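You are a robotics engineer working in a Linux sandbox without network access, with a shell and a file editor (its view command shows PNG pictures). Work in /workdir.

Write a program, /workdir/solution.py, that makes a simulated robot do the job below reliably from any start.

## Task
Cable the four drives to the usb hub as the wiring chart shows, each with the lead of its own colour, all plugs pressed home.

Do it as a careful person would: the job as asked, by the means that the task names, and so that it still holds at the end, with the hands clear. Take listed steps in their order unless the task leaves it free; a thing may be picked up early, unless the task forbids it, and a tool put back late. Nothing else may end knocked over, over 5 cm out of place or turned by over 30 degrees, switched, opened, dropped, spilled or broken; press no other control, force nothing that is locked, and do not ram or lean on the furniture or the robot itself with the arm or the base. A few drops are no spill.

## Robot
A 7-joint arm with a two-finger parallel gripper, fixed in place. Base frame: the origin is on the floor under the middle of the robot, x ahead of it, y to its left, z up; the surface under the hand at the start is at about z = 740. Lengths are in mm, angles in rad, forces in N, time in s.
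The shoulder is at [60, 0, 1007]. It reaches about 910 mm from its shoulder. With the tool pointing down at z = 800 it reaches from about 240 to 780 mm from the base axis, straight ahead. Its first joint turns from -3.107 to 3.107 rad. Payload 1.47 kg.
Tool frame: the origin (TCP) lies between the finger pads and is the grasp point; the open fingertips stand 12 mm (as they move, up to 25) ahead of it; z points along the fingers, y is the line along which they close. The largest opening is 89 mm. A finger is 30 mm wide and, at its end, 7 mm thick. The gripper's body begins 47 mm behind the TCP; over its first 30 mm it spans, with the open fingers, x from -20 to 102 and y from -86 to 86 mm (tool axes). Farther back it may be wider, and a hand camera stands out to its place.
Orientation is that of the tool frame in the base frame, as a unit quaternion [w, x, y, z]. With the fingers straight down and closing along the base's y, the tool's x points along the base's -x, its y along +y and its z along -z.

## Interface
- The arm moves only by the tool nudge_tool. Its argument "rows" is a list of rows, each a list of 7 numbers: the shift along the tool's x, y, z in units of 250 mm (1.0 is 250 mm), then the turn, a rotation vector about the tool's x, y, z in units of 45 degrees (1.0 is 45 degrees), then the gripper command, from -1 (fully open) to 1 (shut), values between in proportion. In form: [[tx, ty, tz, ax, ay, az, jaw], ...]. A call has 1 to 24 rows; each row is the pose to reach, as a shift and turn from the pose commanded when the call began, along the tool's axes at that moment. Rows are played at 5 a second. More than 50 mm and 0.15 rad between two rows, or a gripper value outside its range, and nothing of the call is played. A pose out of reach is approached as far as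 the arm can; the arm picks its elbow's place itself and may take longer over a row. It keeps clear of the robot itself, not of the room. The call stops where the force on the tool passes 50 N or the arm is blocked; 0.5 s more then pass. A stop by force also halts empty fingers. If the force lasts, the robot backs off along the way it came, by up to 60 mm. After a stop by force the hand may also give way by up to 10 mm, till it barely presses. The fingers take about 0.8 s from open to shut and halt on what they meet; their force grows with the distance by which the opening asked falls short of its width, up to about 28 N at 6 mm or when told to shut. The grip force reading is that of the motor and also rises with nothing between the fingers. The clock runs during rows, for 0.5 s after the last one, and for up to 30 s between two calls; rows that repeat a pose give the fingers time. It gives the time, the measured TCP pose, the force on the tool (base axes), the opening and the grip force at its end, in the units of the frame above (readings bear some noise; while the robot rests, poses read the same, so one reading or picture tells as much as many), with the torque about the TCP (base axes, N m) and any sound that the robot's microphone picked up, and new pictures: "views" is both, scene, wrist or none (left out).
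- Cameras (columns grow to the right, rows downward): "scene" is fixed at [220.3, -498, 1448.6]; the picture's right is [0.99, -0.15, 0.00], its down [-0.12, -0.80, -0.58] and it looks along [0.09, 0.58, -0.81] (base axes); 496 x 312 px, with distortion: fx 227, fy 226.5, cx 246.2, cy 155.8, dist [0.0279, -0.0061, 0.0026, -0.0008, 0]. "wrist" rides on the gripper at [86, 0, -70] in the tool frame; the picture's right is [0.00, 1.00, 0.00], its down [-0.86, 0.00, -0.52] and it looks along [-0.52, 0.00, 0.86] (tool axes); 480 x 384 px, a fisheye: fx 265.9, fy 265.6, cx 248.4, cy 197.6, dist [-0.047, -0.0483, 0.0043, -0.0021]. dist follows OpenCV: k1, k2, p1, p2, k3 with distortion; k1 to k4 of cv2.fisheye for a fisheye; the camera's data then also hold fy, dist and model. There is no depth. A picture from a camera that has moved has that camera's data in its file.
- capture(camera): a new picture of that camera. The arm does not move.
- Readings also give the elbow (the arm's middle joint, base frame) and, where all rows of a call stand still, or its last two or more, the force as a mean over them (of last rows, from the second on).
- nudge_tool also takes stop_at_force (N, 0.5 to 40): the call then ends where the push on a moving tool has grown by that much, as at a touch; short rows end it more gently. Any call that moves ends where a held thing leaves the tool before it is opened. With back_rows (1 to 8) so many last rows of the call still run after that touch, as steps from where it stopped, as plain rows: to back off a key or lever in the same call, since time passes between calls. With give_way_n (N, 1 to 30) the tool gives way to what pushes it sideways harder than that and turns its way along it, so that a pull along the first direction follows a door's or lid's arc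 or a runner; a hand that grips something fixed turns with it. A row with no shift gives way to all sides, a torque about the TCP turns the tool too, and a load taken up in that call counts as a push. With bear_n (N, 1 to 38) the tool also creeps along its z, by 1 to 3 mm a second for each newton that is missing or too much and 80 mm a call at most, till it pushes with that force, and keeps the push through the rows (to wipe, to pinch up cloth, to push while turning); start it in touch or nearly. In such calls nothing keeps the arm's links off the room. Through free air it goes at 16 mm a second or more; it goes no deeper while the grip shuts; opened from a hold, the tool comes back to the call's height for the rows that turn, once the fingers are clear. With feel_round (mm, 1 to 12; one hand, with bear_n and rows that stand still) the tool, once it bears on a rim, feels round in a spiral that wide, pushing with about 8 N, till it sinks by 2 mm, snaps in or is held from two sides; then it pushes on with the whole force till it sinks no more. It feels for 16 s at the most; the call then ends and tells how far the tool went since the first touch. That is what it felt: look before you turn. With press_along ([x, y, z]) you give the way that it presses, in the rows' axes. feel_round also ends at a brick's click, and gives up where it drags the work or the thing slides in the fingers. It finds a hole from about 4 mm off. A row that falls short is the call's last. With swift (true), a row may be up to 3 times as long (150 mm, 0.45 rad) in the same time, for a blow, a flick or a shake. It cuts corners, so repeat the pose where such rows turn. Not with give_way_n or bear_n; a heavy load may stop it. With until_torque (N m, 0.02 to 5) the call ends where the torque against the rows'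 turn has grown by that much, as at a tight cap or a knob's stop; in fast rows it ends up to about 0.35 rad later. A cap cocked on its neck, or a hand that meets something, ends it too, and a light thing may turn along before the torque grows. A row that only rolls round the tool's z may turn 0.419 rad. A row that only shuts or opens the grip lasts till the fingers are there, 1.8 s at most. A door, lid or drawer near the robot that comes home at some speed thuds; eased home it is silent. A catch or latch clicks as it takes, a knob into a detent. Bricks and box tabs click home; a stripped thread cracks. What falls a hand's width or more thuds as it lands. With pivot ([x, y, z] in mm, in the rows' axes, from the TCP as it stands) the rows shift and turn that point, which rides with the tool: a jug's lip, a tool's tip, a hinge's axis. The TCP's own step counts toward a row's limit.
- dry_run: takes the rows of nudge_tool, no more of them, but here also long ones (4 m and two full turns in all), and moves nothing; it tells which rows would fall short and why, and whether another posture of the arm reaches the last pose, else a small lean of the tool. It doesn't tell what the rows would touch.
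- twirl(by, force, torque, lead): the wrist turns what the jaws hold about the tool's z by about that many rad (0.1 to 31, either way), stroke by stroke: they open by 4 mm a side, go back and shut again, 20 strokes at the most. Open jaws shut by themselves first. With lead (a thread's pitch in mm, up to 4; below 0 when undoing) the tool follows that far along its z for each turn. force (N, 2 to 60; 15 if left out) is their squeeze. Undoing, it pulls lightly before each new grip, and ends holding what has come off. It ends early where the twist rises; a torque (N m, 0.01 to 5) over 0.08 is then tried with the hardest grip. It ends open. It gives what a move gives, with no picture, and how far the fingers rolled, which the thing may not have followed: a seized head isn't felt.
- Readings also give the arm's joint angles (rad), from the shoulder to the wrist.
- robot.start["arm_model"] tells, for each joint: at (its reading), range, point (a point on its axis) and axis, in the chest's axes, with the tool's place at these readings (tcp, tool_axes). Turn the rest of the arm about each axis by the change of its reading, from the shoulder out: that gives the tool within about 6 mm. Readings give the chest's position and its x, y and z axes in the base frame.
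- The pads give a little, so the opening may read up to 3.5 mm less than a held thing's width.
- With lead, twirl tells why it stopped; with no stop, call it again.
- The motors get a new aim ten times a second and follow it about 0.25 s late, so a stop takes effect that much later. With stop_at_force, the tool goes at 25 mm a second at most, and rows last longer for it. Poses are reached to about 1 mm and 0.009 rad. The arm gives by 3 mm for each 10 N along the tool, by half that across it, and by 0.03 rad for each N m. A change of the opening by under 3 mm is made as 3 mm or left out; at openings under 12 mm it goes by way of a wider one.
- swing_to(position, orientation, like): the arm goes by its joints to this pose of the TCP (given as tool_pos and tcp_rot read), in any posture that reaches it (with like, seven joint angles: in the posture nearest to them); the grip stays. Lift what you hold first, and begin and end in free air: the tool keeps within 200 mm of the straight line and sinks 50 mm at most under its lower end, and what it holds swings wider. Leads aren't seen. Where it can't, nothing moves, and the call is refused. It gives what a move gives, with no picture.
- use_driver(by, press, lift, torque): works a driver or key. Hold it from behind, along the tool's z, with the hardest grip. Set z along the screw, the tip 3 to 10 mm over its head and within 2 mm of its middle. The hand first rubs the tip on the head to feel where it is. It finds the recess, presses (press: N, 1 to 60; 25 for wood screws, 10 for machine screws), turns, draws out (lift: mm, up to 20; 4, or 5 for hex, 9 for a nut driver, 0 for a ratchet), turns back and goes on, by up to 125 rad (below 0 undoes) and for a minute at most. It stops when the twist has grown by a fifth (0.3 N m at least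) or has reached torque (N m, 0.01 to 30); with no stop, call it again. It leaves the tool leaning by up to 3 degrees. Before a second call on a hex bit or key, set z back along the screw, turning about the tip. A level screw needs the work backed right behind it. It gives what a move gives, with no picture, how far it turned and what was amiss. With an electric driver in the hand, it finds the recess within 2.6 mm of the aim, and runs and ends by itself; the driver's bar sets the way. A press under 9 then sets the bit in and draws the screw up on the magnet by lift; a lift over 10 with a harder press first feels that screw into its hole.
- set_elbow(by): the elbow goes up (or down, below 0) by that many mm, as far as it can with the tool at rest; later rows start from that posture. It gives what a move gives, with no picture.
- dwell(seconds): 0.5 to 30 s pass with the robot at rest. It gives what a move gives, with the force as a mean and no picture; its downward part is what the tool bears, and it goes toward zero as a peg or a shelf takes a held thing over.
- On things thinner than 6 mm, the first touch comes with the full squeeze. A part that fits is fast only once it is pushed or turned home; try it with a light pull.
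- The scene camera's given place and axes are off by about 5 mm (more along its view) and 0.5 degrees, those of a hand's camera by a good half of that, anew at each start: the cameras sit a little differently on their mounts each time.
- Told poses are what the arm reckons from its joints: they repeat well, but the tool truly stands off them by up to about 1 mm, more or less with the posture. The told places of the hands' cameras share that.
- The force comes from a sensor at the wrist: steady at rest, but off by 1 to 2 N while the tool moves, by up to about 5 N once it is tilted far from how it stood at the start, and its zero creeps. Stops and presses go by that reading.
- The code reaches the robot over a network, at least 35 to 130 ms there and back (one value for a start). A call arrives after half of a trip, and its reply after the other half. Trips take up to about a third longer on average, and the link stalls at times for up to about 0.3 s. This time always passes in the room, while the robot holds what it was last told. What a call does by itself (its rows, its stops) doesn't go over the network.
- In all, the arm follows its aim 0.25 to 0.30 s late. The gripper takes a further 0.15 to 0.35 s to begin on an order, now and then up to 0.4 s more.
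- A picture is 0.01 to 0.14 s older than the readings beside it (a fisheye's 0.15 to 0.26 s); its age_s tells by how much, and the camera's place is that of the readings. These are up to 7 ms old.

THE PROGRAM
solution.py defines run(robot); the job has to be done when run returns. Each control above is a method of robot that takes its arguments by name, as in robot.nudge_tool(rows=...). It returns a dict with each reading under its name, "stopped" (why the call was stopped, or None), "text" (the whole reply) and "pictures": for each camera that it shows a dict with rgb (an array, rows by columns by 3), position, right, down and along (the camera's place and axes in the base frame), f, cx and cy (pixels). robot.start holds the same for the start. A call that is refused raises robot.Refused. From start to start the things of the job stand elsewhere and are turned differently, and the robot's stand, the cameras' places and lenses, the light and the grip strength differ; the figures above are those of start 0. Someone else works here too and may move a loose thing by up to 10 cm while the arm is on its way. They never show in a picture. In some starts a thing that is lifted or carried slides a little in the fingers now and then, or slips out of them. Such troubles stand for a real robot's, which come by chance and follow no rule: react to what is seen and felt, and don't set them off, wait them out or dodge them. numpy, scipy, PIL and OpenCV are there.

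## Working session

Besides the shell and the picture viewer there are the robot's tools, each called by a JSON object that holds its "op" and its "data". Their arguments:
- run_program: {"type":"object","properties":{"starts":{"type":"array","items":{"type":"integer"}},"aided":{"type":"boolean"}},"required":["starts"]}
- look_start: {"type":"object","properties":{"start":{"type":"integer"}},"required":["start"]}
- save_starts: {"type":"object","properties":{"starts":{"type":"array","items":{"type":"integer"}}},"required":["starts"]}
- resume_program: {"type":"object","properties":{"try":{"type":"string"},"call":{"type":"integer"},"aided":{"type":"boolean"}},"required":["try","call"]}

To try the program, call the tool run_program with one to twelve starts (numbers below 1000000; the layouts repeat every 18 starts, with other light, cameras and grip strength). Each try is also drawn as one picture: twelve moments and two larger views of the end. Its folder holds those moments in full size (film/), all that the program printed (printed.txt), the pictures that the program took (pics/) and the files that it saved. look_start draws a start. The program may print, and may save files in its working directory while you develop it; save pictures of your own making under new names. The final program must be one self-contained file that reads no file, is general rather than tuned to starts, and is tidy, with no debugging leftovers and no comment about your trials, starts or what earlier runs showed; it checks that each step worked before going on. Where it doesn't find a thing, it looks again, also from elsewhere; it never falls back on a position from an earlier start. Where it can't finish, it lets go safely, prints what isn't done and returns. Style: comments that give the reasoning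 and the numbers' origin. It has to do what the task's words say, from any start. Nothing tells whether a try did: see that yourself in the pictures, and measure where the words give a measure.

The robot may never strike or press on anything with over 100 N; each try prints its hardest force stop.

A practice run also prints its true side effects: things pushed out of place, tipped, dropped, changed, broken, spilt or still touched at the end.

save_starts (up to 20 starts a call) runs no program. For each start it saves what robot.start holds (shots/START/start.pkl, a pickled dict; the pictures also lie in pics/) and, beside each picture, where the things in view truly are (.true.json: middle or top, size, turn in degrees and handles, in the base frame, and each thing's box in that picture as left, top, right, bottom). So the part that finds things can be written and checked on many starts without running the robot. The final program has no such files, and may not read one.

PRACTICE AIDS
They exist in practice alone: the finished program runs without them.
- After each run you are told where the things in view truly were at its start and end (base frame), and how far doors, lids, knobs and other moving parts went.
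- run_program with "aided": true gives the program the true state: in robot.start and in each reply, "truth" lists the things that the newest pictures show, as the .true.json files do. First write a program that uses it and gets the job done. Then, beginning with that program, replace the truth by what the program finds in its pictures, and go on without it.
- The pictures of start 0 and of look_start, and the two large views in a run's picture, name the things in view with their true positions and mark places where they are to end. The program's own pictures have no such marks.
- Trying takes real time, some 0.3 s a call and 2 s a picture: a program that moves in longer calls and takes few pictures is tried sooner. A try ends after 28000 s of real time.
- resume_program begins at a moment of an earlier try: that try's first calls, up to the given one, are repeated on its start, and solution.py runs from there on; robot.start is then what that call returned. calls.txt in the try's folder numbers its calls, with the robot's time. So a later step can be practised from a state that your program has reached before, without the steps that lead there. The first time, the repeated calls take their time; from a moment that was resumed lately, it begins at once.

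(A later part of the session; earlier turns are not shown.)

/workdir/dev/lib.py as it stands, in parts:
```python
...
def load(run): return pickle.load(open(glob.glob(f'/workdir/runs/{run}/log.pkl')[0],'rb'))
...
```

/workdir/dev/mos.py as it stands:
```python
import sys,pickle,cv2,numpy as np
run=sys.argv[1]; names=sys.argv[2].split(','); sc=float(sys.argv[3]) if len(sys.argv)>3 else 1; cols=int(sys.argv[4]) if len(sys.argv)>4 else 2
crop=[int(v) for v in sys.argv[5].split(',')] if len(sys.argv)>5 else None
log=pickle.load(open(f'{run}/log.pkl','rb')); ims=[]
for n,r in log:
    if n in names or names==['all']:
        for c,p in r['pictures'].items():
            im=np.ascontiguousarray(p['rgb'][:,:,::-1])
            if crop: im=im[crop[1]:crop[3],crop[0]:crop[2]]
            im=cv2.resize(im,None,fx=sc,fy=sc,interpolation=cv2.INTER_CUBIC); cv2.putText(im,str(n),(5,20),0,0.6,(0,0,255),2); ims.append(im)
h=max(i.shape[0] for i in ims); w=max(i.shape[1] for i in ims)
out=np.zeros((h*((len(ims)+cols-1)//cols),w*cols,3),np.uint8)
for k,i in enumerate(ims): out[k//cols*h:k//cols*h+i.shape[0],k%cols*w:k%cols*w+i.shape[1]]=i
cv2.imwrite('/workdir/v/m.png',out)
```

```bash
cd /workdir && grep -v '^\[[0-9]*\]     [rg] ' runs/012_start4/dbg.txt | cut -c1-200
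```

```text
[4] scores 0.9212707877159119 0.8346993327140808 0.9203041791915894
[25]   route [[-19.0, 6.0, 123.0], [-11.0, -13.0, 112.0]] [ 6 18] 12 [86.]
[30] calibrated [ 5.7 -3.1 -2.4 -2.2 -1.7  3.3 -1.5] 0.23062108564121786 rise 0.10000000000002274
[30] chart [[0.5799999833106995, 0.7799999713897705, 0.8299999833106995, 0.5099999904632568], [0.800000011920929, 0.7200000286102295, 0.7099999785423279, 0.5199999809265137], [0.7200000286102295, 0.49
[49]   row hub [(2, [0.4, 0.7]), (2, [-0.9, -0.2]), (2, [1.5, -0.7]), (2, [-0.2, 0.1]), (2, [-1.3, 1.3])] 20
[49]   row bank [(0, [0.6, 0.7]), (0, [-0.7, -1.1]), (0, [0.8, -1.0]), (0, [0.2, 0.4]), (0, [-0.1, 1.3]), (0, [-1.9, 2.1])] 24
[49] SURVEY t 55.6 hub [375.6  60.2 788.1] -94.2 bank [510.1  64.7 830.1] []
[49]     y [-174.  -72.    4.] h-79 err[-1.6 -0.5  0.6] tdip0 dip-0 roll0 | [-235.  230.    4.] h102 err[-1.2 -1.3  0.6] tdip0 dip-0 roll0
[49]     b [189. -10.   4.] h-93 err[ 0.  -0.6  0.6] tdip0 dip-0 roll0 | [211. 297.   4.] h86 err[-2.1 -0.8  0.6] tdip0 dip-0 roll0
[49] blue bank [187.9 -31.7   4.5] 10 [(1.0, H(60,ahead,0)), (1.0, H(55,ahead,0)), (1.3, H(48,ahead,0)), (1.6, H(40,ahead,0))]
[57]   close [0.61, 0.63] [-0.7  0.6  0. ] err[-0.7  0.2  0.6] tdip0 dip-0 roll0
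[60]   touched [ 0.5 -0.5 -0.6] [ 0.1 -0.1  0.7]
[64]   gripped 16.0 [-0.1  0.4  0.5] [0.1 0.  0.4]
[65]   route [[138.0, 46.0, 124.0], [107.0, 67.0, 158.0]] [ 8 12] 29 [69.]
[73]   port seen 0.91 [-2.   0.8  0. ] held err[-0.9 -1.1  0.2] tdip90 dip90 roll0
[82]   peck (0, 0) touch 1.0 sink 2.6 [-2.3  0.6 10.6] False
[85]   pushed 7.9 [-1.1  1.1 10.4] True
[88]   withdrawn None
[108]   row hub [(2, [-0.0, 0.1]), (2, [0.8, -0.3]), (2, [-0.7, 0.4]), (2, [1.0, -0.7]), (2, [0.4, -0.2])] 20
[108]   row bank [(0, [-1.2, 0.0]), (0, [-0.7, 0.4]), (0, [0.4, -0.6]), (0, [-0.7, -0.8]), (0, [0.0, -1.2]), (0, [0.4, -0.6])] 18
[108] SURVEY t 126.8 hub [375.4  60.1 788.1] -94.1 bank [509.8  65.  830.1] ['bb']
[108]     y [-174.  -72.    4.] h-80 err[-1.7 -0.4  0.6] tdip0 dip-0 roll0 | [-235.  231.    4.] h102 err[-1.1 -1.1  0.6] tdip0 dip-0 roll0
[108]     b [160. 275.   8.] h9 err[ 0.2 -1.3  0.1] tdip18 dip15 roll-0
[108] blue hub [181.  278.5   2.3] 9 [(1.4, H(30,ahead,0)), (1.5, H(40,ahead,0)), (1.6, H(48,ahead,0)), (1.8, H(48,ahead,0))]
[116]   close [0.89, 0.89] [-0.6  1.   2.1] err[-0.6 -0.6 -3.4] tdip18 dip-0 roll0
[119]   touched [-0.5  1.7  1.5] [ 0.  -0.1 -0.1]
[122]   gripped 16.0 [ 0.1  0.4 -0.7] [-0.4  0.  -0.2]
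[123]   route [[19.0, 198.0, 186.0], [-66.0, 91.0, 184.0]] [ 6 14] 31 [137.]
[130]   port seen 0.68 [3.  0.4 0. ] held err[-1.6  0.6 -2.7] tdip72 dip90 roll0
[137]   peck (0, 0) touch 0.7 sink 0.4 [-1.9 -0.4 12.2] False
[145]   peck (2.5, 0) touch 0.7 sink 0.5 [ 0.  -0.9 12.5] False
[153]   peck (-2.5, 0) touch 0.6 sink 0.4 [-1.9 -0.6 12.2] False
[161]   peck (0, 2.5) touch 0.6 sink 0.3 [-0.4  0.6 11.1] False
[169]   peck (0, -2.5) touch 0.6 sink 0.4 [-1.6 -0.3 12. ] False
[177]   peck (5, 0) touch 0.8 sink 0.3 [ 0.2  0.3 12.3] False
[185]   peck (-5, 0) touch -0.2 sink 1.5 [-2.  -0.6 12.2] False
[186]   pushed 1.7 [-0.5 -1.1 17.8] False
[201]   pressed 33.9 31.0 [ 0.  -0.1  0.8] False
[204] TROUBLE the blue plug did not snap home
[208]   withdrawn None
[227]   row hub [(2, [0.7, 0.2]), (2, [-0.6, -0.4]), (2, [1.1, 0.4]), (2, [-0.1, -0.6]), (2, [-0.6, 0.2])] 16
[227]   row bank [(0, [0.6, 0.1]), (0, [-1.0, -1.3]), (0, [0.8, -0.1]), (0, [-0.4, 0.0]), (0, [1.5, 2.1]), (0, [0.0, 0.6])] 18
[227] SURVEY t 260.6 hub [375.3  60.  788.1] -94.0 bank [509.9  64.5 830.1] ['bb']
[227]     y [-174.  -71.    4.] h-79 err[-1.6 -0.5  0.6] tdip0 dip-0 roll0 | [-235.  231.    4.] h-85 err[0.2 1.2 0.6] tdip0 dip-0 roll0
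[227]     b [-37.  21.  57.] h-61 err[-1.7 -0.9 -0.1] tdip19 dip15 roll-4
[227] blue hub [-27.5   2.8  51.5] 9 [(2.3, H(48,ahead,0)), (2.5, H(55,ahead,0)), (2.5, H(40,ahead,0)), (2.7, H(30,ahead,0))]
[235]   close [0.48, 0.52] [-0.4 -0.5  2. ] err[-2.  -1.4  0.6] tdip19 dip12 roll-4
[235] TROUBLE the blue plug was not where it had been seen
[239]   withdrawn None
[259]   row hub [(2, [0.9, -1.1]), (2, [0.9, -0.6]), (2, [-0.6, 0.5]), (2, [0.2, 0.3]), (2, [-1.0, -0.2])] 16
[259]   row bank [(0, [-0.1, -1.2]), (0, [0.6, -0.3]), (0, [0.1, 1.4]), (0, [-0.5, 1.0]), (0, [-0.2, 0.2]), (0, [-0.9, -0.9])] 18
[259] SURVEY t 302.4 hub [375.4  60.  788.1] -94.1 bank [509.8  64.7 830.1] ['bb']
[259]     y [-174.  -72.    4.] h-79 err[-1.7 -0.8  0.6] tdip0 dip-0 roll0 | [-235.  230.    4.] h102 err[-1.3 -1.2  0.6] tdip0 dip-0 roll0
[259]     b [-37.  21.  57.] h-61 err[-1.9 -0.7  0.2] tdip19 dip16 roll-1
[259] blue hub [-27.2   3.1  51.6] 7 [(2.4, H(55,ahead,0)), (2.7, H(30,behind,0)), (2.9, H(30,behind,0)), (2.9, H(55,ahead,0))]
[267]   close [0.55, 0.5] [ 1.1 -0.3  1.3] err[-1.2 -0.5 -4.4] tdip19 dip-0 roll0
[267] TROUBLE the blue plug was not where it had been seen
[271]   withdrawn None
[293]   row hub [(2, [0.7, -0.6]), (2, [-1.1, -0.3]), (2, [-0.9, 0.1]), (2, [0.4, 0.3]), (2, [-0.4, -0.6])] 16
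[293]   row bank [(0, [-0.1, -0.9]), (0, [-1.9, -0.2]), (0, [-1.3, 1.0]), (0, [-1.3, 0.4]), (0, [0.2, -0.2]), (0, [-0.7, -1.3])] 18
[293] SURVEY t 343.2 hub [375.2  60.6 788.1] -94.1 bank [509.7  65.5 830.1] ['bb']
[293]     y [-174.  -71.    4.] h-79 err[-1.6 -0.7  0.6] tdip0 dip-0 roll0 | [-235.  231.    4.] h102 err[-1.2 -0.7  0.6] tdip0 dip-0 roll0
[293]     b [-37.  21.  58.] h-61 err[-1.9 -1.4  0.5] tdip19 dip17 roll-5
[293] yellow hub [-169.4  -92.4    4.5] 15 [(0.9, H(55,ahead,0)), (0.9, H(60,ahead,0)), (1.1, H(48,ahead,0)), (1.4, H(40,ahead,0))]
[302]   close [0.83, 0.87] [0.7 1.4 0. ] err[-0.9  0.7  0.6] tdip0 dip-0 roll0
[305]   touched [-0.2 -0.  -0.7] [ 0.  -0.3  0.8]
[309]   gripped 16.0 [ 0.8 -0.   0.1] [-0.1 -0.2  0.4]
[310]   route [[-130.0, -47.0, 99.0], [-101.0, -20.0, 118.0]] [ 0 19] 24 [65.]
[318]   port seen 0.85 [1.7 0.3 0. ] held err[-1.7 -0.3  0.3] tdip89 dip90 roll0
[326]   peck (0, 0) touch 0.1 sink 2.8 [-0.8 -0.9 10.8] False
[329]   pushed 3.9 [-0.9 -0.7 17.8] False
[343]   pressed 29.7 24.9 [-2.   1.2 13.4] True
[347]   withdrawn None
[367]   row hub [(2, [1.5, -0.6]), (2, [1.5, -1.9]), (2, [0.5, -0.8]), (2, [-0.1, 0.8]), (2, [1.3, 0.5])] 11
[367]   row bank [(0, [1.2, -1.0]), (0, [0.9, -1.6]), (0, [0.4, -0.6]), (0, [-0.3, 0.7]), (0, [0.6, 1.0]), (0, [1.4, -0.2])] 18
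[367] SURVEY t 434.6 hub [374.4  59.7 788.1] -93.4 bank [509.5  64.7 830.1] ['bb', 'yh']
[367]     y [-166.  201.    9.] h160 err[-2.6  0.4 -0. ] tdip18 dip17 roll6
[367]     b [-38.  22.  59.] h-60 err[-2.7  0.5  1.8] tdip19 dip15 roll-5
[367] yellow bank [-185.5  207.6    2.4] 7 [(0.6, H(40,ahead,0)), (0.7, H(30,ahead,0)), (1.0, H(40,ahead,0)), (1.2, H(15,ahead,0))]
[376]   close [0.89, 0.83] [ 0.4 -0.9 -0.3] err[-2.2 -0.6  0.4] tdip18 dip19 roll5
[382]   gripped 16.3 [-0.5  0.2 -0.3] [ 0.  -0.2 -0.1]
[383]   route [[-169.0, 149.0, 101.0], [-92.0, 68.0, 179.0]] [ 5 20] 28 [87.]
[393]   port seen 0.95 [0.2 1.2 0. ] held err[-1.2  0.   0.1] tdip89 dip90 roll0
[401]   peck (0, 0) touch 1.1 sink 2.5 [-1.1 -0.2 11.2] False
[403]   pushed 3.1 [-2.5  1.2 18. ] False
[423]   pressed 23.1 14.8 [ 0.9 -1.5 33.7] False
[426] TROUBLE the yellow plug did not snap home
[430]   withdrawn None
[449]   row hub [(2, [0.2, 0.9]), (2, [-0.6, -0.1]), (2, [-1.3, 1.1]), (2, [0.1, 1.0]), (2, [-1.2, 0.6])] 13
[449]   row bank [(0, [-0.2, 0.2]), (0, [0.1, 0.1]), (0, [-0.7, 1.8]), (0, [-1.7, 1.1]), (0, [0.4, 0.5]), (0, [-0.8, -0.4])] 17
[449] SURVEY t 532.0 hub [375.3  60.4 788.1] -93.6 bank [509.8  65.  830.1] ['bb', 'yh']
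[449]     b [-36.  25.  52.] h-71 err[-1.7 -0.6  0.6] tdip0 dip-0 roll0
[449] TROUBLE no plug seen
[453]   withdrawn None
[472]   row hub [(2, [1.2, -1.1]), (2, [0.5, 0.4]), (2, [-0.0, -0.1]), (2, [-0.6, 0.9]), (2, [0.7, 0.1])] 13
[472]   row bank [(0, [0.9, -0.9]), (0, [0.3, 0.4]), (0, [0.1, -0.2]), (0, [-1.1, 0.8]), (0, [-0.8, 1.2]), (0, [0.7, 0.3])] 17
[472] SURVEY t 562.3 hub [375.6  60.1 788.1] -93.8 bank [509.9  64.7 830.1] ['bb', 'yh']
[472]     b [-35.  24.  55.] h-71 err[-1.5  0.   2.8] tdip0 dip-3 roll3
[472] TROUBLE no plug seen
[476]   withdrawn None
[494]   row hub [(2, [0.8, 0.1]), (2, [-0.3, -0.6]), (2, [0.8, -0.8]), (2, [-0.2, -0.8]), (2, [-0.7, 0.4])] 13
[494]   row bank [(0, [0.6, 0.2]), (0, [-0.4, -1.2]), (0, [0.4, -0.7]), (0, [-0.2, -0.6]), (0, [1.3, 1.8]), (0, [-1.1, 1.1])] 17
[494] SURVEY t 587.2 hub [375.3  60.1 788.1] -93.8 bank [509.7  64.5 830.1] ['bb', 'yh']
[494]     b [-36.  25.  52.] h-72 err[-1.7 -0.3  0.6] tdip0 dip-0 roll0
```

View /workdir/runs/012_start4/film.png

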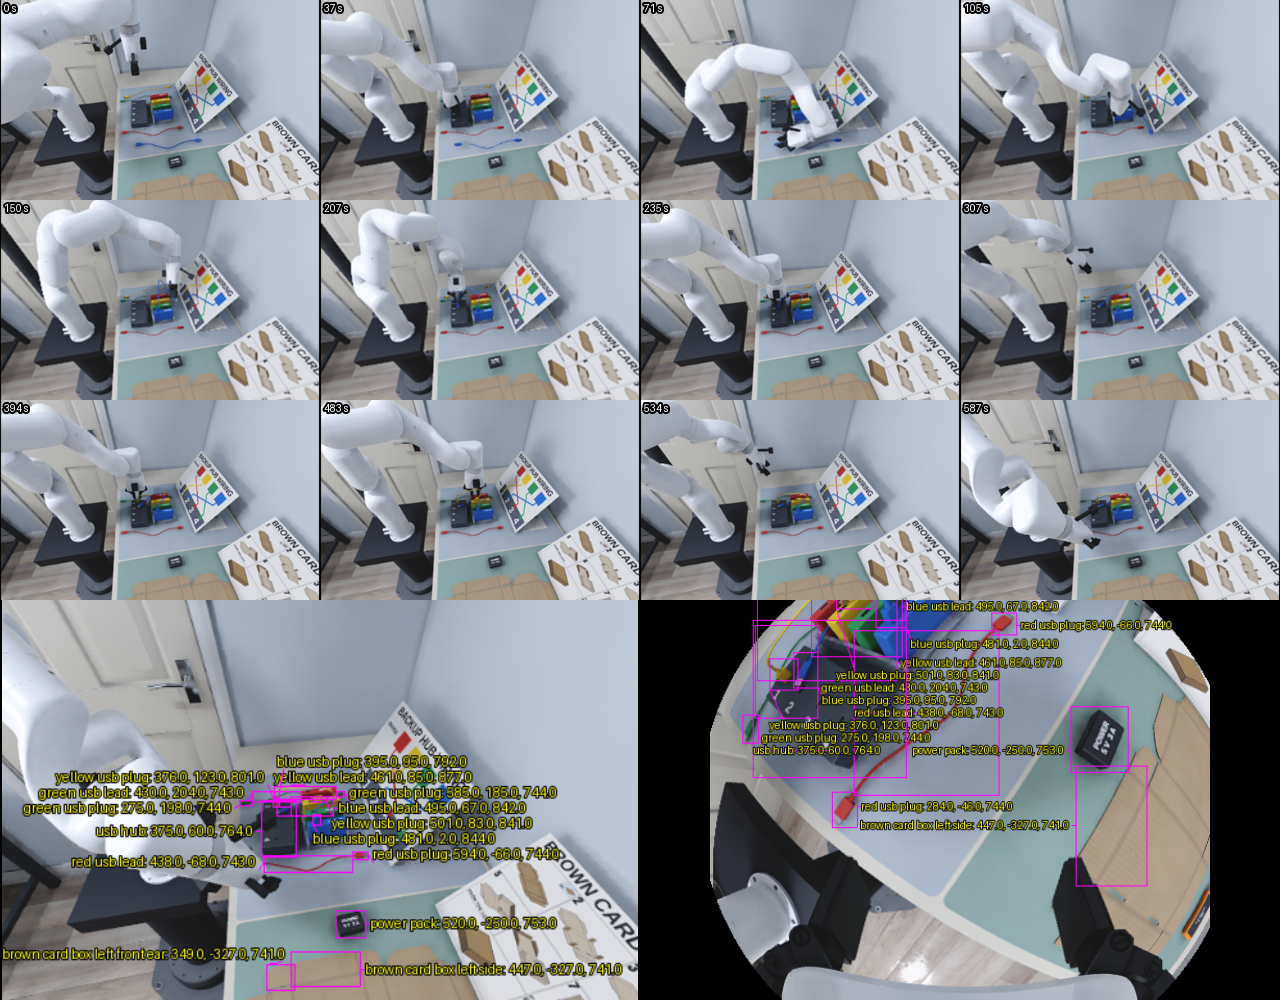

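```bash
cd /workdir && python3 -c "
import pickle
L=pickle.load(open('runs/012_start4/log.pkl','rb'))
print([n for n,r in L if 330<int(n)<432])
for n,r in L:
  if 390<int(n)<432: print(n,[(t['centre'],t['tilt'],t['yaw']) for t in r['truth'] if t['name']=='yellow usb plug'])
"; sed -n '/^39[4-9]\|^4[0-2][0-9] /p' runs/012_start4/trace.txt | cut -c1-100; python3 dev/mos.py runs/012_start4 57,73,116,130,393,409,410,427,408 1 3
```

```text
['336', '337', '351', '354', '357', '360', '363', '367', '374', '376', '393', '410', '411', '427', '428']
393 [([375.0, 122.0, 801.0], 2, 176.0), ([477.0, 85.0, 886.0], 1, 7.0)]
410 [([375.0, 122.0, 801.0], 2, 176.0), ([488.0, 84.0, 846.0], 36, 4.0)]
411 [([375.0, 122.0, 801.0], 2, 176.0), ([488.0, 84.0, 846.0], 36, 4.0)]
427 [([376.0, 122.0, 801.0], 1, 176.0), ([501.0, 83.0, 840.0], 81, -9.0)]
428 [([376.0, 122.0, 801.0], 1, 176.0), ([501.0, 83.0, 840.0], 81, -9.0)]
394 nudge t=466.3 p=[475.2, 108.8, 875.0] F=[-0.3, -0.1, -0.1] gap=16.3 q=[0.7, 0.3, -0.1, 2.0, -0.7
395 nudge t=467.1 p=[476.1, 109.4, 871.9] F=[-0.3, -0.2, -0.1] gap=16.3 q=[0.7, 0.4, -0.1, 2.0, -0.7
396 nudge t=468.0 p=[476.0, 109.4, 872.0] F=[-0.3, -0.2, -0.2] gap=16.3 q=[0.7, 0.4, -0.1, 2.0, -0.7
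397 nudge t=468.8 p=[475.7, 109.6, 871.5] F=[-0.5, -0.7, 0.3] gap=16.3 q=[0.7, 0.4, -0.1, 2.0, -0.7,
398 nudge t=470.2 p=[475.7, 109.9, 868.6] F=[-0.5, -0.1, 0.6] gap=16.3 q=[0.7, 0.4, -0.1, 2.0, -0.7,
399 nudge t=471.5 p=[475.9, 110.3, 867.6] F=[-1.1, -0.6, 4.8] gap=16.3 q=[0.7, 0.4, -0.1, 2.0, -0.7,
400 nudge t=472.5 p=[476.2, 110.2, 866.4] F=[-0.8, -1.2, 9.0] gap=16.3 q=[0.7, 0.4, -0.1, 2.0, -0.7,
401 nudge t=473.3 p=[476.2, 110.4, 866.1] F=[-1.6, -0.9, 11.5] gap=16.3 q=[0.7, 0.4, -0.1, 2.0, -0.7
402 nudge t=474.2 p=[476.1, 111.7, 865.7] F=[-2.9, -0.5, 15.8] gap=16.0 q=[0.7, 0.4, -0.1, 2.0, -0.7
403 nudge t=475.0 p=[476.1, 112.0, 865.5] F=[-3.0, 0.5, 18.3] gap=16.0 q=[0.7, 0.4, -0.1, 2.0, -0.7,
404 nudge t=475.8 p=[475.8, 112.0, 865.6] F=[1.5, -0.4, 9.0] gap=16.0 q=[0.7, 0.4, -0.1, 2.0, -0.7, 
405 nudge t=477.8 p=[475.7, 112.1, 866.2] F=[-0.1, -0.2, 0.2] gap=22.0 q=[0.7, 0.4, -0.1, 2.0, -0.7,
406 nudge t=480.2 p=[475.7, 84.2, 890.6] F=[-0.3, -0.3, -0.1] gap=22.0 q=[0.4, -0.0, -0.2, 2.3, 0.0,
407 nudge t=481.0 p=[476.6, 85.1, 894.4] F=[-0.1, -0.2, 0.0] gap=22.0 q=[0.4, -0.1, -0.2, 2.3, -0.0,
408 nudge t=481.8 p=[476.4, 84.1, 895.2] F=[-0.1, -0.1, 0.0] gap=22.0 q=[0.4, -0.1, -0.2, 2.3, -0.0,
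409 nudge t=482.6 p=[476.5, 85.4, 895.1] F=[-0.2, 0.0, 0.0] gap=22.0 q=[0.4, -0.1, -0.2, 2.3, -0.0, 
412 nudge t=484.3 p=[476.3, 85.3, 894.3] F=[-0.1, -0.1, 0.0] gap=8.0 q=[0.4, -0.1, -0.2, 2.3, -0.0, 
413 nudge t=487.9 p=[476.4, 85.3, 878.0] F=[-0.2, -0.3, 0.1] gap=8.0 q=[0.4, -0.0, -0.2, 2.3, -0.0, 
414 nudge t=489.0 p=[476.8, 85.4, 874.5] F=[-0.3, -0.1, 0.3] gap=8.0 q=[0.4, -0.0, -0.2, 2.3, -0.0, 
415 nudge t=490.2 p=[477.0, 85.2, 873.0] F=[-0.2, -0.2, 2.7] gap=8.0 q=[0.4, -0.0, -0.2, 2.3, -0.0, 
416 nudge t=491.4 p=[477.9, 85.3, 872.6] F=[-0.2, 0.6, 7.0] gap=8.0 q=[0.4, -0.0, -0.2, 2.3, -0.0, 0
417 nudge t=492.6 p=[479.5, 85.6, 872.3] F=[0.9, 0.0, 11.2] gap=8.0 q=[0.4, -0.0, -0.2, 2.3, -0.0, 0
418 nudge t=493.8 p=[481.8, 85.8, 872.0] F=[2.8, -0.9, 13.2] gap=8.4 q=[0.4, -0.0, -0.2, 2.3, -0.0, 
419 nudge t=494.9 p=[484.1, 85.7, 870.9] F=[5.7, 0.0, 15.7] gap=8.7 q=[0.4, -0.0, -0.2, 2.3, -0.0, 0
420 nudge t=496.1 p=[485.9, 85.5, 870.1] F=[4.8, -1.2, 19.6] gap=8.7 q=[0.4, 0.0, -0.2, 2.3, -0.0, 0
421 nudge t=497.3 p=[486.1, 85.5, 870.0] F=[2.4, -1.6, 24.2] gap=8.0 q=[0.4, 0.0, -0.2, 2.3, -0.0, 0
422 nudge t=498.5 p=[488.6, 85.8, 869.5] F=[4.2, -2.0, 26.9] gap=8.7 q=[0.4, 0.0, -0.2, 2.3, -0.0, 0
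423 nudge t=500.2 p=[489.1, 85.9, 869.7] F=[0.8, -1.6, 33.7] gap=1.5 q=[0.4, 0.0, -0.2, 2.3, -0.0, 0
424 nudge t=501.7 p=[485.7, 85.6, 870.4] F=[-0.3, 0.0, 1.6] gap=8.0 q=[0.4, 0.0, -0.2, 2.3, -0.0, 0.
425 nudge t=502.4 p=[486.6, 85.5, 872.7] F=[-0.3, -0.3, 0.1] gap=8.0 q=[0.4, 0.0, -0.2, 2.3, -0.0, 0
426 nudge t=504.1 p=[486.6, 85.4, 872.7] F=[-0.3, -0.3, 0.3] gap=23.9 q=[0.4, 0.0, -0.2, 2.3, -0.0, 
429 nudge t=505.6 p=[486.6, 85.4, 872.8] F=[-0.5, -0.2, 0.3] gap=27.9 q=[0.4, 0.0, -0.2, 2.3, -0.0, 
```

View /workdir/v/m.png

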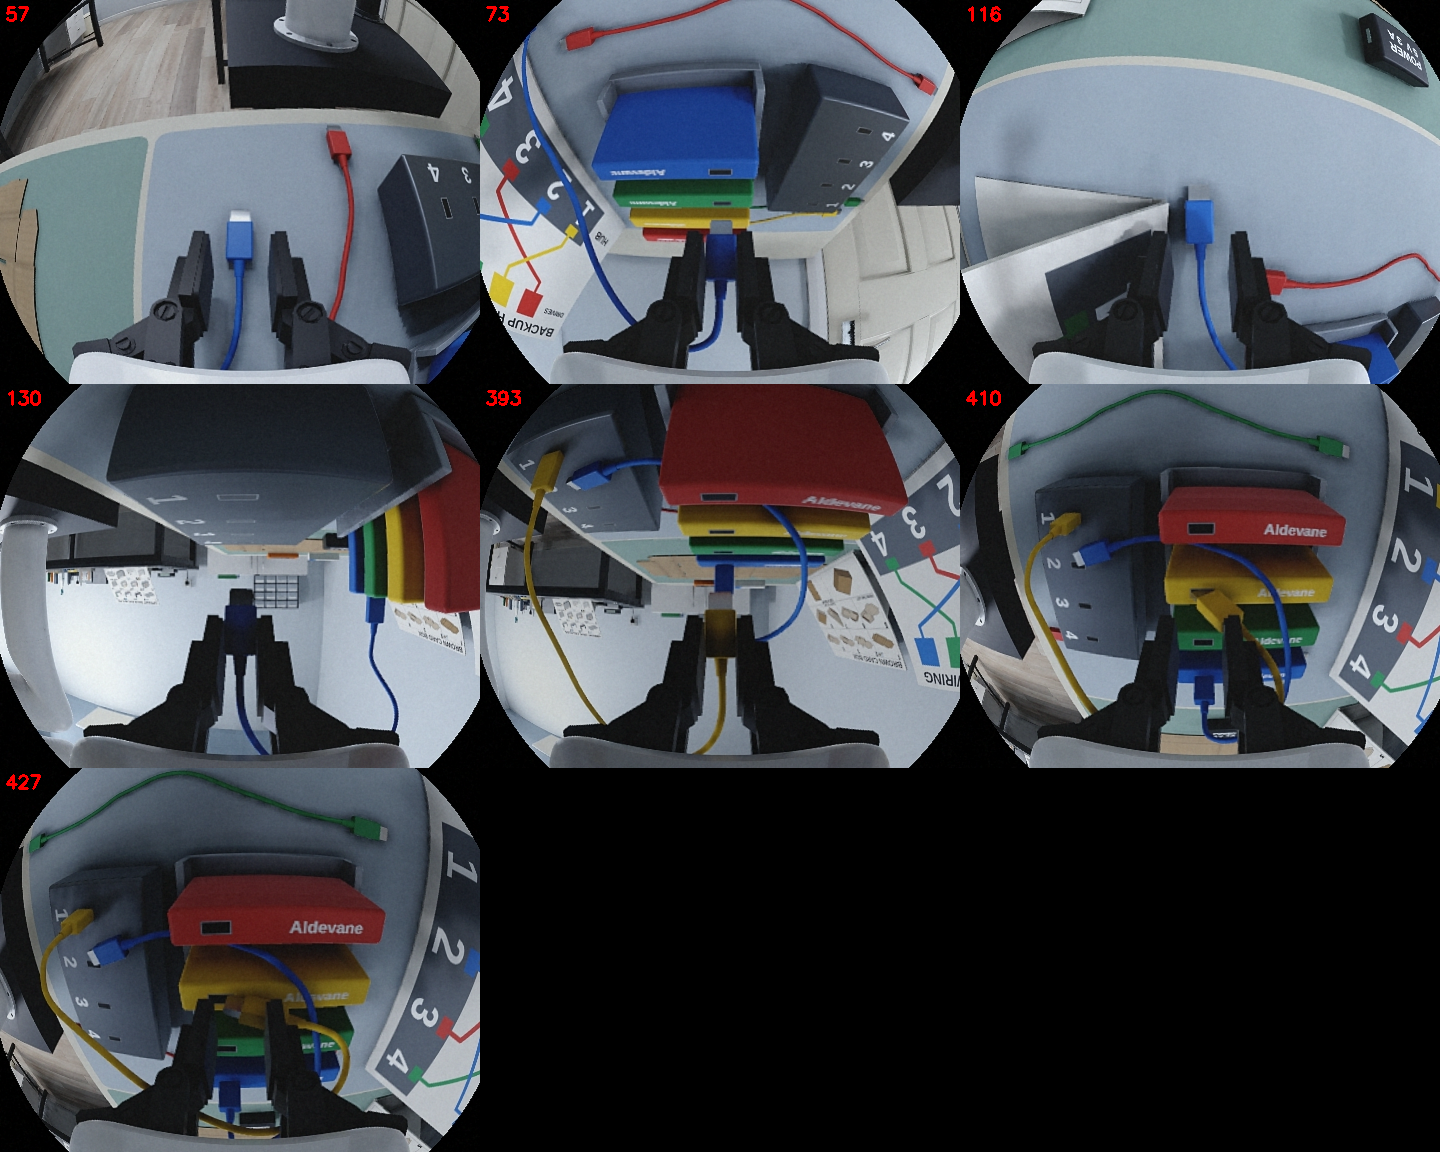

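```bash
cd /workdir && grep -v '^\[[0-9]*\]     [rg] \|  row \|chart' runs/012_start17/dbg.txt | cut -c1-170 | awk '!/SURVEY/ || n++<2' | head -70; grep -h "50 N\|passed" runs/012_start*/trace.txt | cut -c1-220 | head
```

```text
[5] scores 0.501534104347229 0.6465616822242737 0.7981083393096924
[27]   route [[-8.0, -18.0, 122.0], [3.0, -8.0, 103.0]] [ 9 20] 12 [84.]
[32] calibrated [ 0.5  0.4  5.6 -4.5 -4.2  1.1 -1.3] 0.23012851896696418 rise 1.400000000000091
[49] SURVEY t 60.3 hub [327.5 401.9 789.4] -43.9 bank [423.4 501.6 831.4] []
[49]     y [-197.  -35.    4.] h-95 err[-2.6 -1.8  1.9] tdip0 dip-0 roll0 | [-171.  272.    4.] h-90 err[-0.5  0.7  1.9] tdip0 dip-0 roll0
[49]     b [202. 237.   4.] h84 err[-0.9 -0.5  1.9] tdip0 dip-0 roll0
[49] blue bank [204.5 258.6   4.5] 10 [(0.1, H(55,ahead,0)), (0.1, H(55,ahead,0)), (0.2, H(60,ahead,0)), (0.2, H(60,ahead,0))]
[58]   close [0.87, 0.82] [1.1 0.8 0. ] err[0.3 0.1 1.9] tdip0 dip-0 roll0
[61]   touched [ 0.4 -0.4 -0.5] [-0.9 -0.9  0.8]
[65]   gripped 15.8 [ 0.1 -0.6 -0.4] [-0.5 -0.8  0.2]
[66]   route [[118.0, 196.0, 131.0], [100.0, 176.0, 147.0]] [10 13] 22 [79.]
[74]   port seen 0.89 [-1.3 -0.   0. ] held err[-2.3 -0.3  0. ] tdip89 dip90 roll0
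[83]   peck (0, 0) touch 1.6 sink 2.3 [-1.8 -2.4 11.5] False
[89]   pushed 4.8 [-0.5 -1.2 18. ] False
[106]   pressed 31.0 25.2 [-0.4 -0.4  1.1] True
[110]   withdrawn None
[127] SURVEY t 151.9 hub [327.2 402.3 789.4] -43.9 bank [423.1 501.8 831.4] ['bb']
[127]     y [-197.  -36.    4.] h-95 err[-1.9 -1.9  1.9] tdip0 dip-0 roll0 | [-171.  271.    4.] h-103 err[-0.1  0.7  1.9] tdip0 dip-0 roll0
[127]     b [174. -35.   9.] h-79 err[-1.4 -1.9 -1.1] tdip27 dip26 roll-7
[127] blue hub [178.1 -53.5  -0.2] 16 [(0.5, H(55,ahead,0)), (0.6, H(60,ahead,0)), (0.7, H(48,ahead,0)), (1.2, H(55,behind,0))]
[135]   close [0.5, 0.42] [-1.4  2.1  4.8] err[-3.2 -0.7 -5.1] tdip27 dip-0 roll0
[135] TROUBLE the blue plug was not where it had been seen
[139]   withdrawn None
[156]     y [-196.  -36.    4.] h-95 err[-2.5 -1.   1.9] tdip0 dip-0 roll0 | [-170.  272.    4.] h-96 err[-0.8  1.8  1.9] tdip0 dip-0 roll0
[156]     b [174. -34.   9.] h-79 err[-1.7 -1.6 -1.3] tdip27 dip26 roll-12
[156] blue hub [177.5 -53.3  -0.2] 16 [(0.3, H(55,ahead,0)), (0.4, H(60,ahead,0)), (0.4, H(48,ahead,0)), (1.2, H(55,ahead,0))]
[157]   route [[204.0, 88.0, 170.0], [203.0, 58.0, 137.0]] [ 5 12] 53 [72.]
[166]   close [0.67, 0.64] [-1.   1.4  8.7] err[-1.3 -0.6  1.6] tdip27 dip10 roll-8
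[172]   gripped 16.5 [ 0.3  0.2 -0.5] [-0.4  0.8  0.2]
[173]   route [[75.0, -34.0, 144.0], [37.0, -17.0, 124.0]] [12 18] 27 [74.]
[180]   port seen 0.82 [ 0.9 -1.1  0. ] held err[-1.  -0.4  5.1] tdip88 dip90 roll-0
[189]   peck (0, 0) touch 0.3 sink 0.3 [-1.6 -3.1 12.4] False
[197]   peck (2.5, 0) touch 0.2 sink 0.3 [-1.8 -3.5 10.7] False
[207]   peck (-2.5, 0) touch 0.2 sink 0.3 [-1.5 -2.7 12.4] False
[214]   peck (0, 2.5) touch -0.1 sink 0.2 [-1.3 -2.9 11.7] False
[224]   peck (0, -2.5) touch -0.1 sink 0.3 [-2.7 -2.7 12.1] False
[233]   peck (5, 0) touch -0.3 sink 0.3 [-1.  -2.3 12.2] False
[241]   peck (-5, 0) touch -0.4 sink 0.3 [-1.2 -2.6 11.7] False
[242] TROUBLE the blue plug did not enter its port
[246]   withdrawn None
[263]     y [-196.  -35.    4.] h-95 err[-2.6 -1.8  1.9] tdip0 dip-0 roll0 | [-171.  272.    4.] h-104 err[-0.3  0.7  1.9] tdip0 dip-0 roll0
[263]     b [-45.  16.  52.] h-145 err[-1.4 -1.8  0.9] tdip0 dip-0 roll0
[263] blue hub [-62.5   3.3  52.5] 9 [(1.6, H(30,ahead,0)), (2.0, H(40,ahead,0)), (3.7, H(40,ahead,0))]
[264]   route [[150.0, 91.0, 204.0], [75.0, 67.0, 188.0]] [5 9] 35 [81.]
[273]   close [0.89, 0.88] [1.3 1.2 2.7] err[-0.6 -0.2  6. ] tdip0 dip7 roll3
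[279]   gripped 15.2 [-0.7  0.1 -1.1] [-0.4  0.5 -0.2]
[282] TROUBLE the arm was stopped on its way
[286]   withdrawn None
[304]     y [-172.  272.    4.] h86 err[ 0.2 -0.4  1.9] tdip0 dip-0 roll0 | [-196.  -36.    4.] h-95 err[-2.5 -1.7  1.9] tdip0 dip-0 roll0
[304]     b [-17. -11.  52.] h-127 err[-1.2 -1.4  1.9] tdip0 dip-0 roll0
[304] yellow hub [-198.4  -57.3    4.5] 13 [(0.4, H(48,ahead,0)), (0.7, H(40,ahead,0)), (0.9, H(30,ahead,0)), (1.8, H(30,behind,0))]
[309] TROUBLE it found no way there; nothing moved
[313]   withdrawn None
[333]     y [-197.  -35.    4.] h-95 err[-2.7 -1.7  1.9] tdip0 dip-0 roll0 | [-171.  273.    4.] h-97 err[-1.4  1.2  1.9] tdip0 dip-0 roll0
[333]     b [-18. -10.  52.] h-127 err[-1.5 -1.4  1.9] tdip0 dip-0 roll0
[333] yellow hub [-198.9  -56.7    4.5] 13 [(0.4, H(48,ahead,0)), (0.7, H(40,ahead,0)), (0.9, H(30,ahead,0)), (1.8, H(30,behind,0))]
[338] TROUBLE it found no way there; nothing moved
[342]   withdrawn None
[363]     y [-196.  -36.    4.] h-95 err[-2.4 -1.4  1.9] tdip0 dip-0 roll0 | [-171.  272.    4.] h-88 err[-0.2  1.2  1.9] tdip0 dip-0 roll0
[363]     b [-17. -10.  52.] h-127 err[-1.4 -1.1  1.9] tdip0 dip-0 roll0
[363] yellow hub [-198.4  -57.1    4.5] 13 [(0.4, H(48,ahead,0)), (0.7, H(40,ahead,0)), (0.9, H(30,ahead,0)), (1.8, H(30,behind,0))]
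[368] TROUBLE it found no way there; nothing moved
[372]   withdrawn None
[392]     y [-197.  -36.    4.] h-95 err[-2.2 -1.6  1.9] tdip0 dip-0 roll0 | [-172.  272.    4.] h-96 err[-0.6  0.9  1.9] tdip0 dip-0 roll0
[392]     b [-17. -10.  52.] h-127 err[-1.7 -1.   1.9] tdip0 dip-0 roll0
[392] yellow bank [-198.8  -57.5    4.5] 13 [(0.4, H(48,ahead,0)), (0.6, H(40,ahead,0)), (0.8, H(30,ahead,0)), (1.2, H(15,ahead,0))]
[397] TROUBLE it found no way there; nothing moved
[401]   withdrawn None
[421]     y [-171.  273.    4.] h86 err[ 0.2 -0.3  1.9] tdip0 dip-0 roll0 | [-197.  -35.    4.] h-96 err[-2.3 -1.9  1.9] tdip0 dip-0 roll0
[421]     b [-17. -10.  52.] h-127 err[-1.6 -1.   1.9] tdip0 dip-0 roll0
106 nudge t=125.4 p=[443.2, 436.5, 881.4] F=[-0.5, -0.2, 1.5] gap=7.9 q=[0.8, 0.5, 0.1, 1.7, -0.0, 1.0, -1.5] snap stopped in row 3: the force on the tool passed its limit at 50 N (the 
201 nudge t=231.5 p=[381.3, 74.6, 843.9] F=[0.0, -0.3, 0.5] gap=6.1 q=[0.5, -0.3, -0.3, 2.7, -0.1, 0.7, -1.2]  stopped in row 3: the force on the tool passed its limit at 50 N (the 
```

```bash
cd /workdir && awk '$1>=79 && $1<=107' runs/012_start17/trace.txt | cut -c1-90; awk '$1>=280 && $1<=283 || $1>=305 && $1<=310' runs/012_start17/trace.txt | cut -c1-230;  python3 -c "
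import pickle
for run,c,lo,hi in (('012_start4','yellow',330,340),('012_start17','blue',88,100)):
  for n,r in pickle.load(open('runs/'+run+'/log.pkl','rb')):
    if lo<int(n)<hi: print(n,[(t['centre'],t['tilt'],t['yaw']) for t in r['truth'] if t['name']==c+' usb plug'])
"; sed -n '392,395p' runs/012_start4/calls.txt | cut -c1-150; grep -n "no way" runs/012_start17/calls.txt | head -2 | cut -c1-400; sed -n '309,311p' runs/012_start17/calls.txt | cut -c1-300
```

```text
79 nudge t=94.8 p=[429.0, 449.7, 872.7] F=[0.8, -0.1, 1.5] gap=15.8 q=[1.2, 0.6, -0.1, 1.5
80 nudge t=96.0 p=[429.0, 450.2, 871.9] F=[0.0, -0.6, 4.6] gap=15.8 q=[1.2, 0.6, -0.1, 1.5
81 nudge t=97.3 p=[429.3, 450.2, 870.7] F=[-0.1, -0.1, 7.5] gap=15.8 q=[1.2, 0.6, -0.1, 1.
82 nudge t=98.3 p=[429.2, 450.2, 870.2] F=[-0.8, -1.3, 10.8] gap=15.8 q=[1.2, 0.6, -0.1, 1
83 nudge t=99.1 p=[429.2, 450.3, 870.4] F=[-1.4, -2.1, 12.8] gap=15.8 q=[1.2, 0.6, -0.1, 1
84 nudge t=100.1 p=[429.0, 450.2, 869.9] F=[-0.2, -1.2, 14.8] gap=15.8 q=[1.2, 0.6, -0.1, 
85 nudge t=101.1 p=[428.9, 450.3, 869.9] F=[-0.5, -1.8, 16.9] gap=15.8 q=[1.2, 0.6, -0.1, 
86 nudge t=102.0 p=[429.0, 450.3, 868.0] F=[-1.5, -1.5, 16.2] gap=15.8 q=[1.2, 0.6, -0.1, 
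87 nudge t=102.8 p=[428.9, 450.4, 868.0] F=[-0.5, -1.7, 16.8] gap=15.8 q=[1.2, 0.6, -0.1, 
88 nudge t=103.6 p=[428.8, 450.3, 867.9] F=[0.1, -0.6, 17.8] gap=15.8 q=[1.2, 0.6, -0.1, 1
89 nudge t=104.4 p=[428.8, 450.3, 867.9] F=[-0.1, -0.9, 19.3] gap=15.8 q=[1.2, 0.6, -0.1, 
90 nudge t=105.2 p=[428.8, 450.3, 867.9] F=[2.2, -0.4, 13.0] gap=15.8 q=[1.2, 0.6, -0.1, 1
91 nudge t=107.1 p=[428.8, 450.3, 868.0] F=[0.3, 0.2, 1.3] gap=22.1 q=[1.2, 0.6, -0.1, 1.5
92 nudge t=109.7 p=[442.6, 432.9, 888.1] F=[0.1, 0.3, 0.3] gap=22.1 q=[0.8, 0.4, 0.0, 1.7,
93 nudge t=110.7 p=[445.3, 433.8, 896.7] F=[0.0, 0.8, 0.6] gap=22.1 q=[0.8, 0.4, 0.0, 1.7,
94 nudge t=111.5 p=[444.0, 433.6, 895.2] F=[0.1, 0.4, 0.5] gap=22.1 q=[0.8, 0.4, 0.0, 1.7,
95 nudge t=112.3 p=[445.2, 434.6, 896.7] F=[0.0, 0.4, 0.4] gap=22.1 q=[0.8, 0.4, 0.0, 1.7,
98 nudge t=113.9 p=[445.2, 434.5, 896.5] F=[-0.1, 0.2, 0.4] gap=7.9 q=[0.8, 0.4, 0.0, 1.7,
99 nudge t=116.6 p=[445.0, 434.6, 887.2] F=[0.1, 0.0, 1.0] gap=7.9 q=[0.8, 0.4, 0.0, 1.7, 
100 nudge t=117.9 p=[445.3, 434.9, 887.2] F=[-0.7, -0.3, 5.2] gap=7.9 q=[0.8, 0.4, 0.0, 1.
101 nudge t=119.1 p=[445.3, 434.9, 887.2] F=[-1.7, -1.1, 9.3] gap=8.2 q=[0.8, 0.4, 0.1, 1.
102 nudge t=120.3 p=[444.7, 436.1, 887.1] F=[-2.1, -0.7, 12.4] gap=8.2 q=[0.8, 0.4, 0.1, 1
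103 nudge t=121.5 p=[444.2, 436.6, 886.6] F=[-3.3, -1.3, 16.2] gap=8.2 q=[0.8, 0.4, 0.1, 1
104 nudge t=122.7 p=[444.4, 436.9, 886.6] F=[-4.4, -2.1, 19.0] gap=8.2 q=[0.8, 0.4, 0.1, 1
105 nudge t=124.0 p=[444.2, 436.5, 885.6] F=[-4.3, -2.6, 23.2] gap=8.2 q=[0.8, 0.4, 0.1, 1
106 nudge t=125.4 p=[443.2, 436.5, 881.4] F=[-0.5, -0.2, 1.5] gap=7.9 q=[0.8, 0.5, 0.1, 1.
107 nudge t=126.3 p=[443.2, 436.5, 881.4] F=[-0.5, 0.4, 0.6] gap=7.9 q=[0.8, 0.4, 0.1, 1.7
280 nudge t=329.2 p=[316.0, 438.8, 854.8] F=[-0.1, 0.6, -0.4] gap=15.5 q=[0.7, 0.4, 0.2, 1.8, 0.3, 1.1, -2.2]  
281 swing t=330.4 p=[310.0, 436.5, 856.3] F=[-0.2, 0.9, 0.0] gap=15.2 q=[0.9, 0.5, 0.1, 1.6, 0.0, 1.4, -1.8]  
282 swing t=331.8 p=[303.4, 435.2, 857.3] F=[0.0, 0.8, 0.7] gap=0.0 q=[1.1, 0.6, 0.0, 1.5, -0.2, 1.5, -1.5]  the held thing left the tool; the commanded pose is now the measured o
305 nudge t=363.3 p=[282.4, 356.2, 1018.3] F=[-0.1, -0.2, 0.3] gap=28.1 q=[1.0, -0.5, 0.1, 2.6, -0.2, 0.6, 0.4]  
306 swing t=364.9 p=[260.6, 402.0, 966.9] F=[0.0, 0.4, 0.6] gap=28.1 q=[1.0, -0.2, 0.1, 2.3, -0.1, 0.8, -0.4]  
307 swing t=366.6 p=[237.9, 448.2, 914.6] F=[-0.1, 0.3, 0.3] gap=28.1 q=[1.0, 0.2, 0.1, 1.9, 0.0, 1.1, -1.1]  
308 swing t=368.3 p=[215.6, 494.1, 863.6] F=[0.1, 0.8, 0.1] gap=28.1 q=[1.0, 0.6, 0.2, 1.5, 0.1, 1.5, -1.9]  
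309 swing t=369.6 p=[204.1, 516.5, 837.3] F=[-0.4, 1.1, 0.0] gap=28.1 q=[1.0, 0.9, 0.2, 1.1, 0.2, 1.7, -2.2]  
336 [([377.0, 121.0, 805.0], 5, 176.0), ([559.0, 228.0, 751.0], 64, -24.0)]
337 [([377.0, 121.0, 805.0], 5, 176.0), ([559.0, 228.0, 751.0], 64, -24.0)]
96 [([425.0, 249.0, 752.0], 58, -34.0), ([446.0, 432.0, 848.0], 5, 45.0)]
97 [([425.0, 249.0, 752.0], 58, -34.0), ([446.0, 432.0, 848.0], 5, 45.0)]
392 464.4 s swing_to
393 464.4 s capture
394 466.3 s nudge_tool
395 467.1 s nudge_tool
309 369.6 s swing_to
310 369.8 s capture
311 369.9 s capture
```

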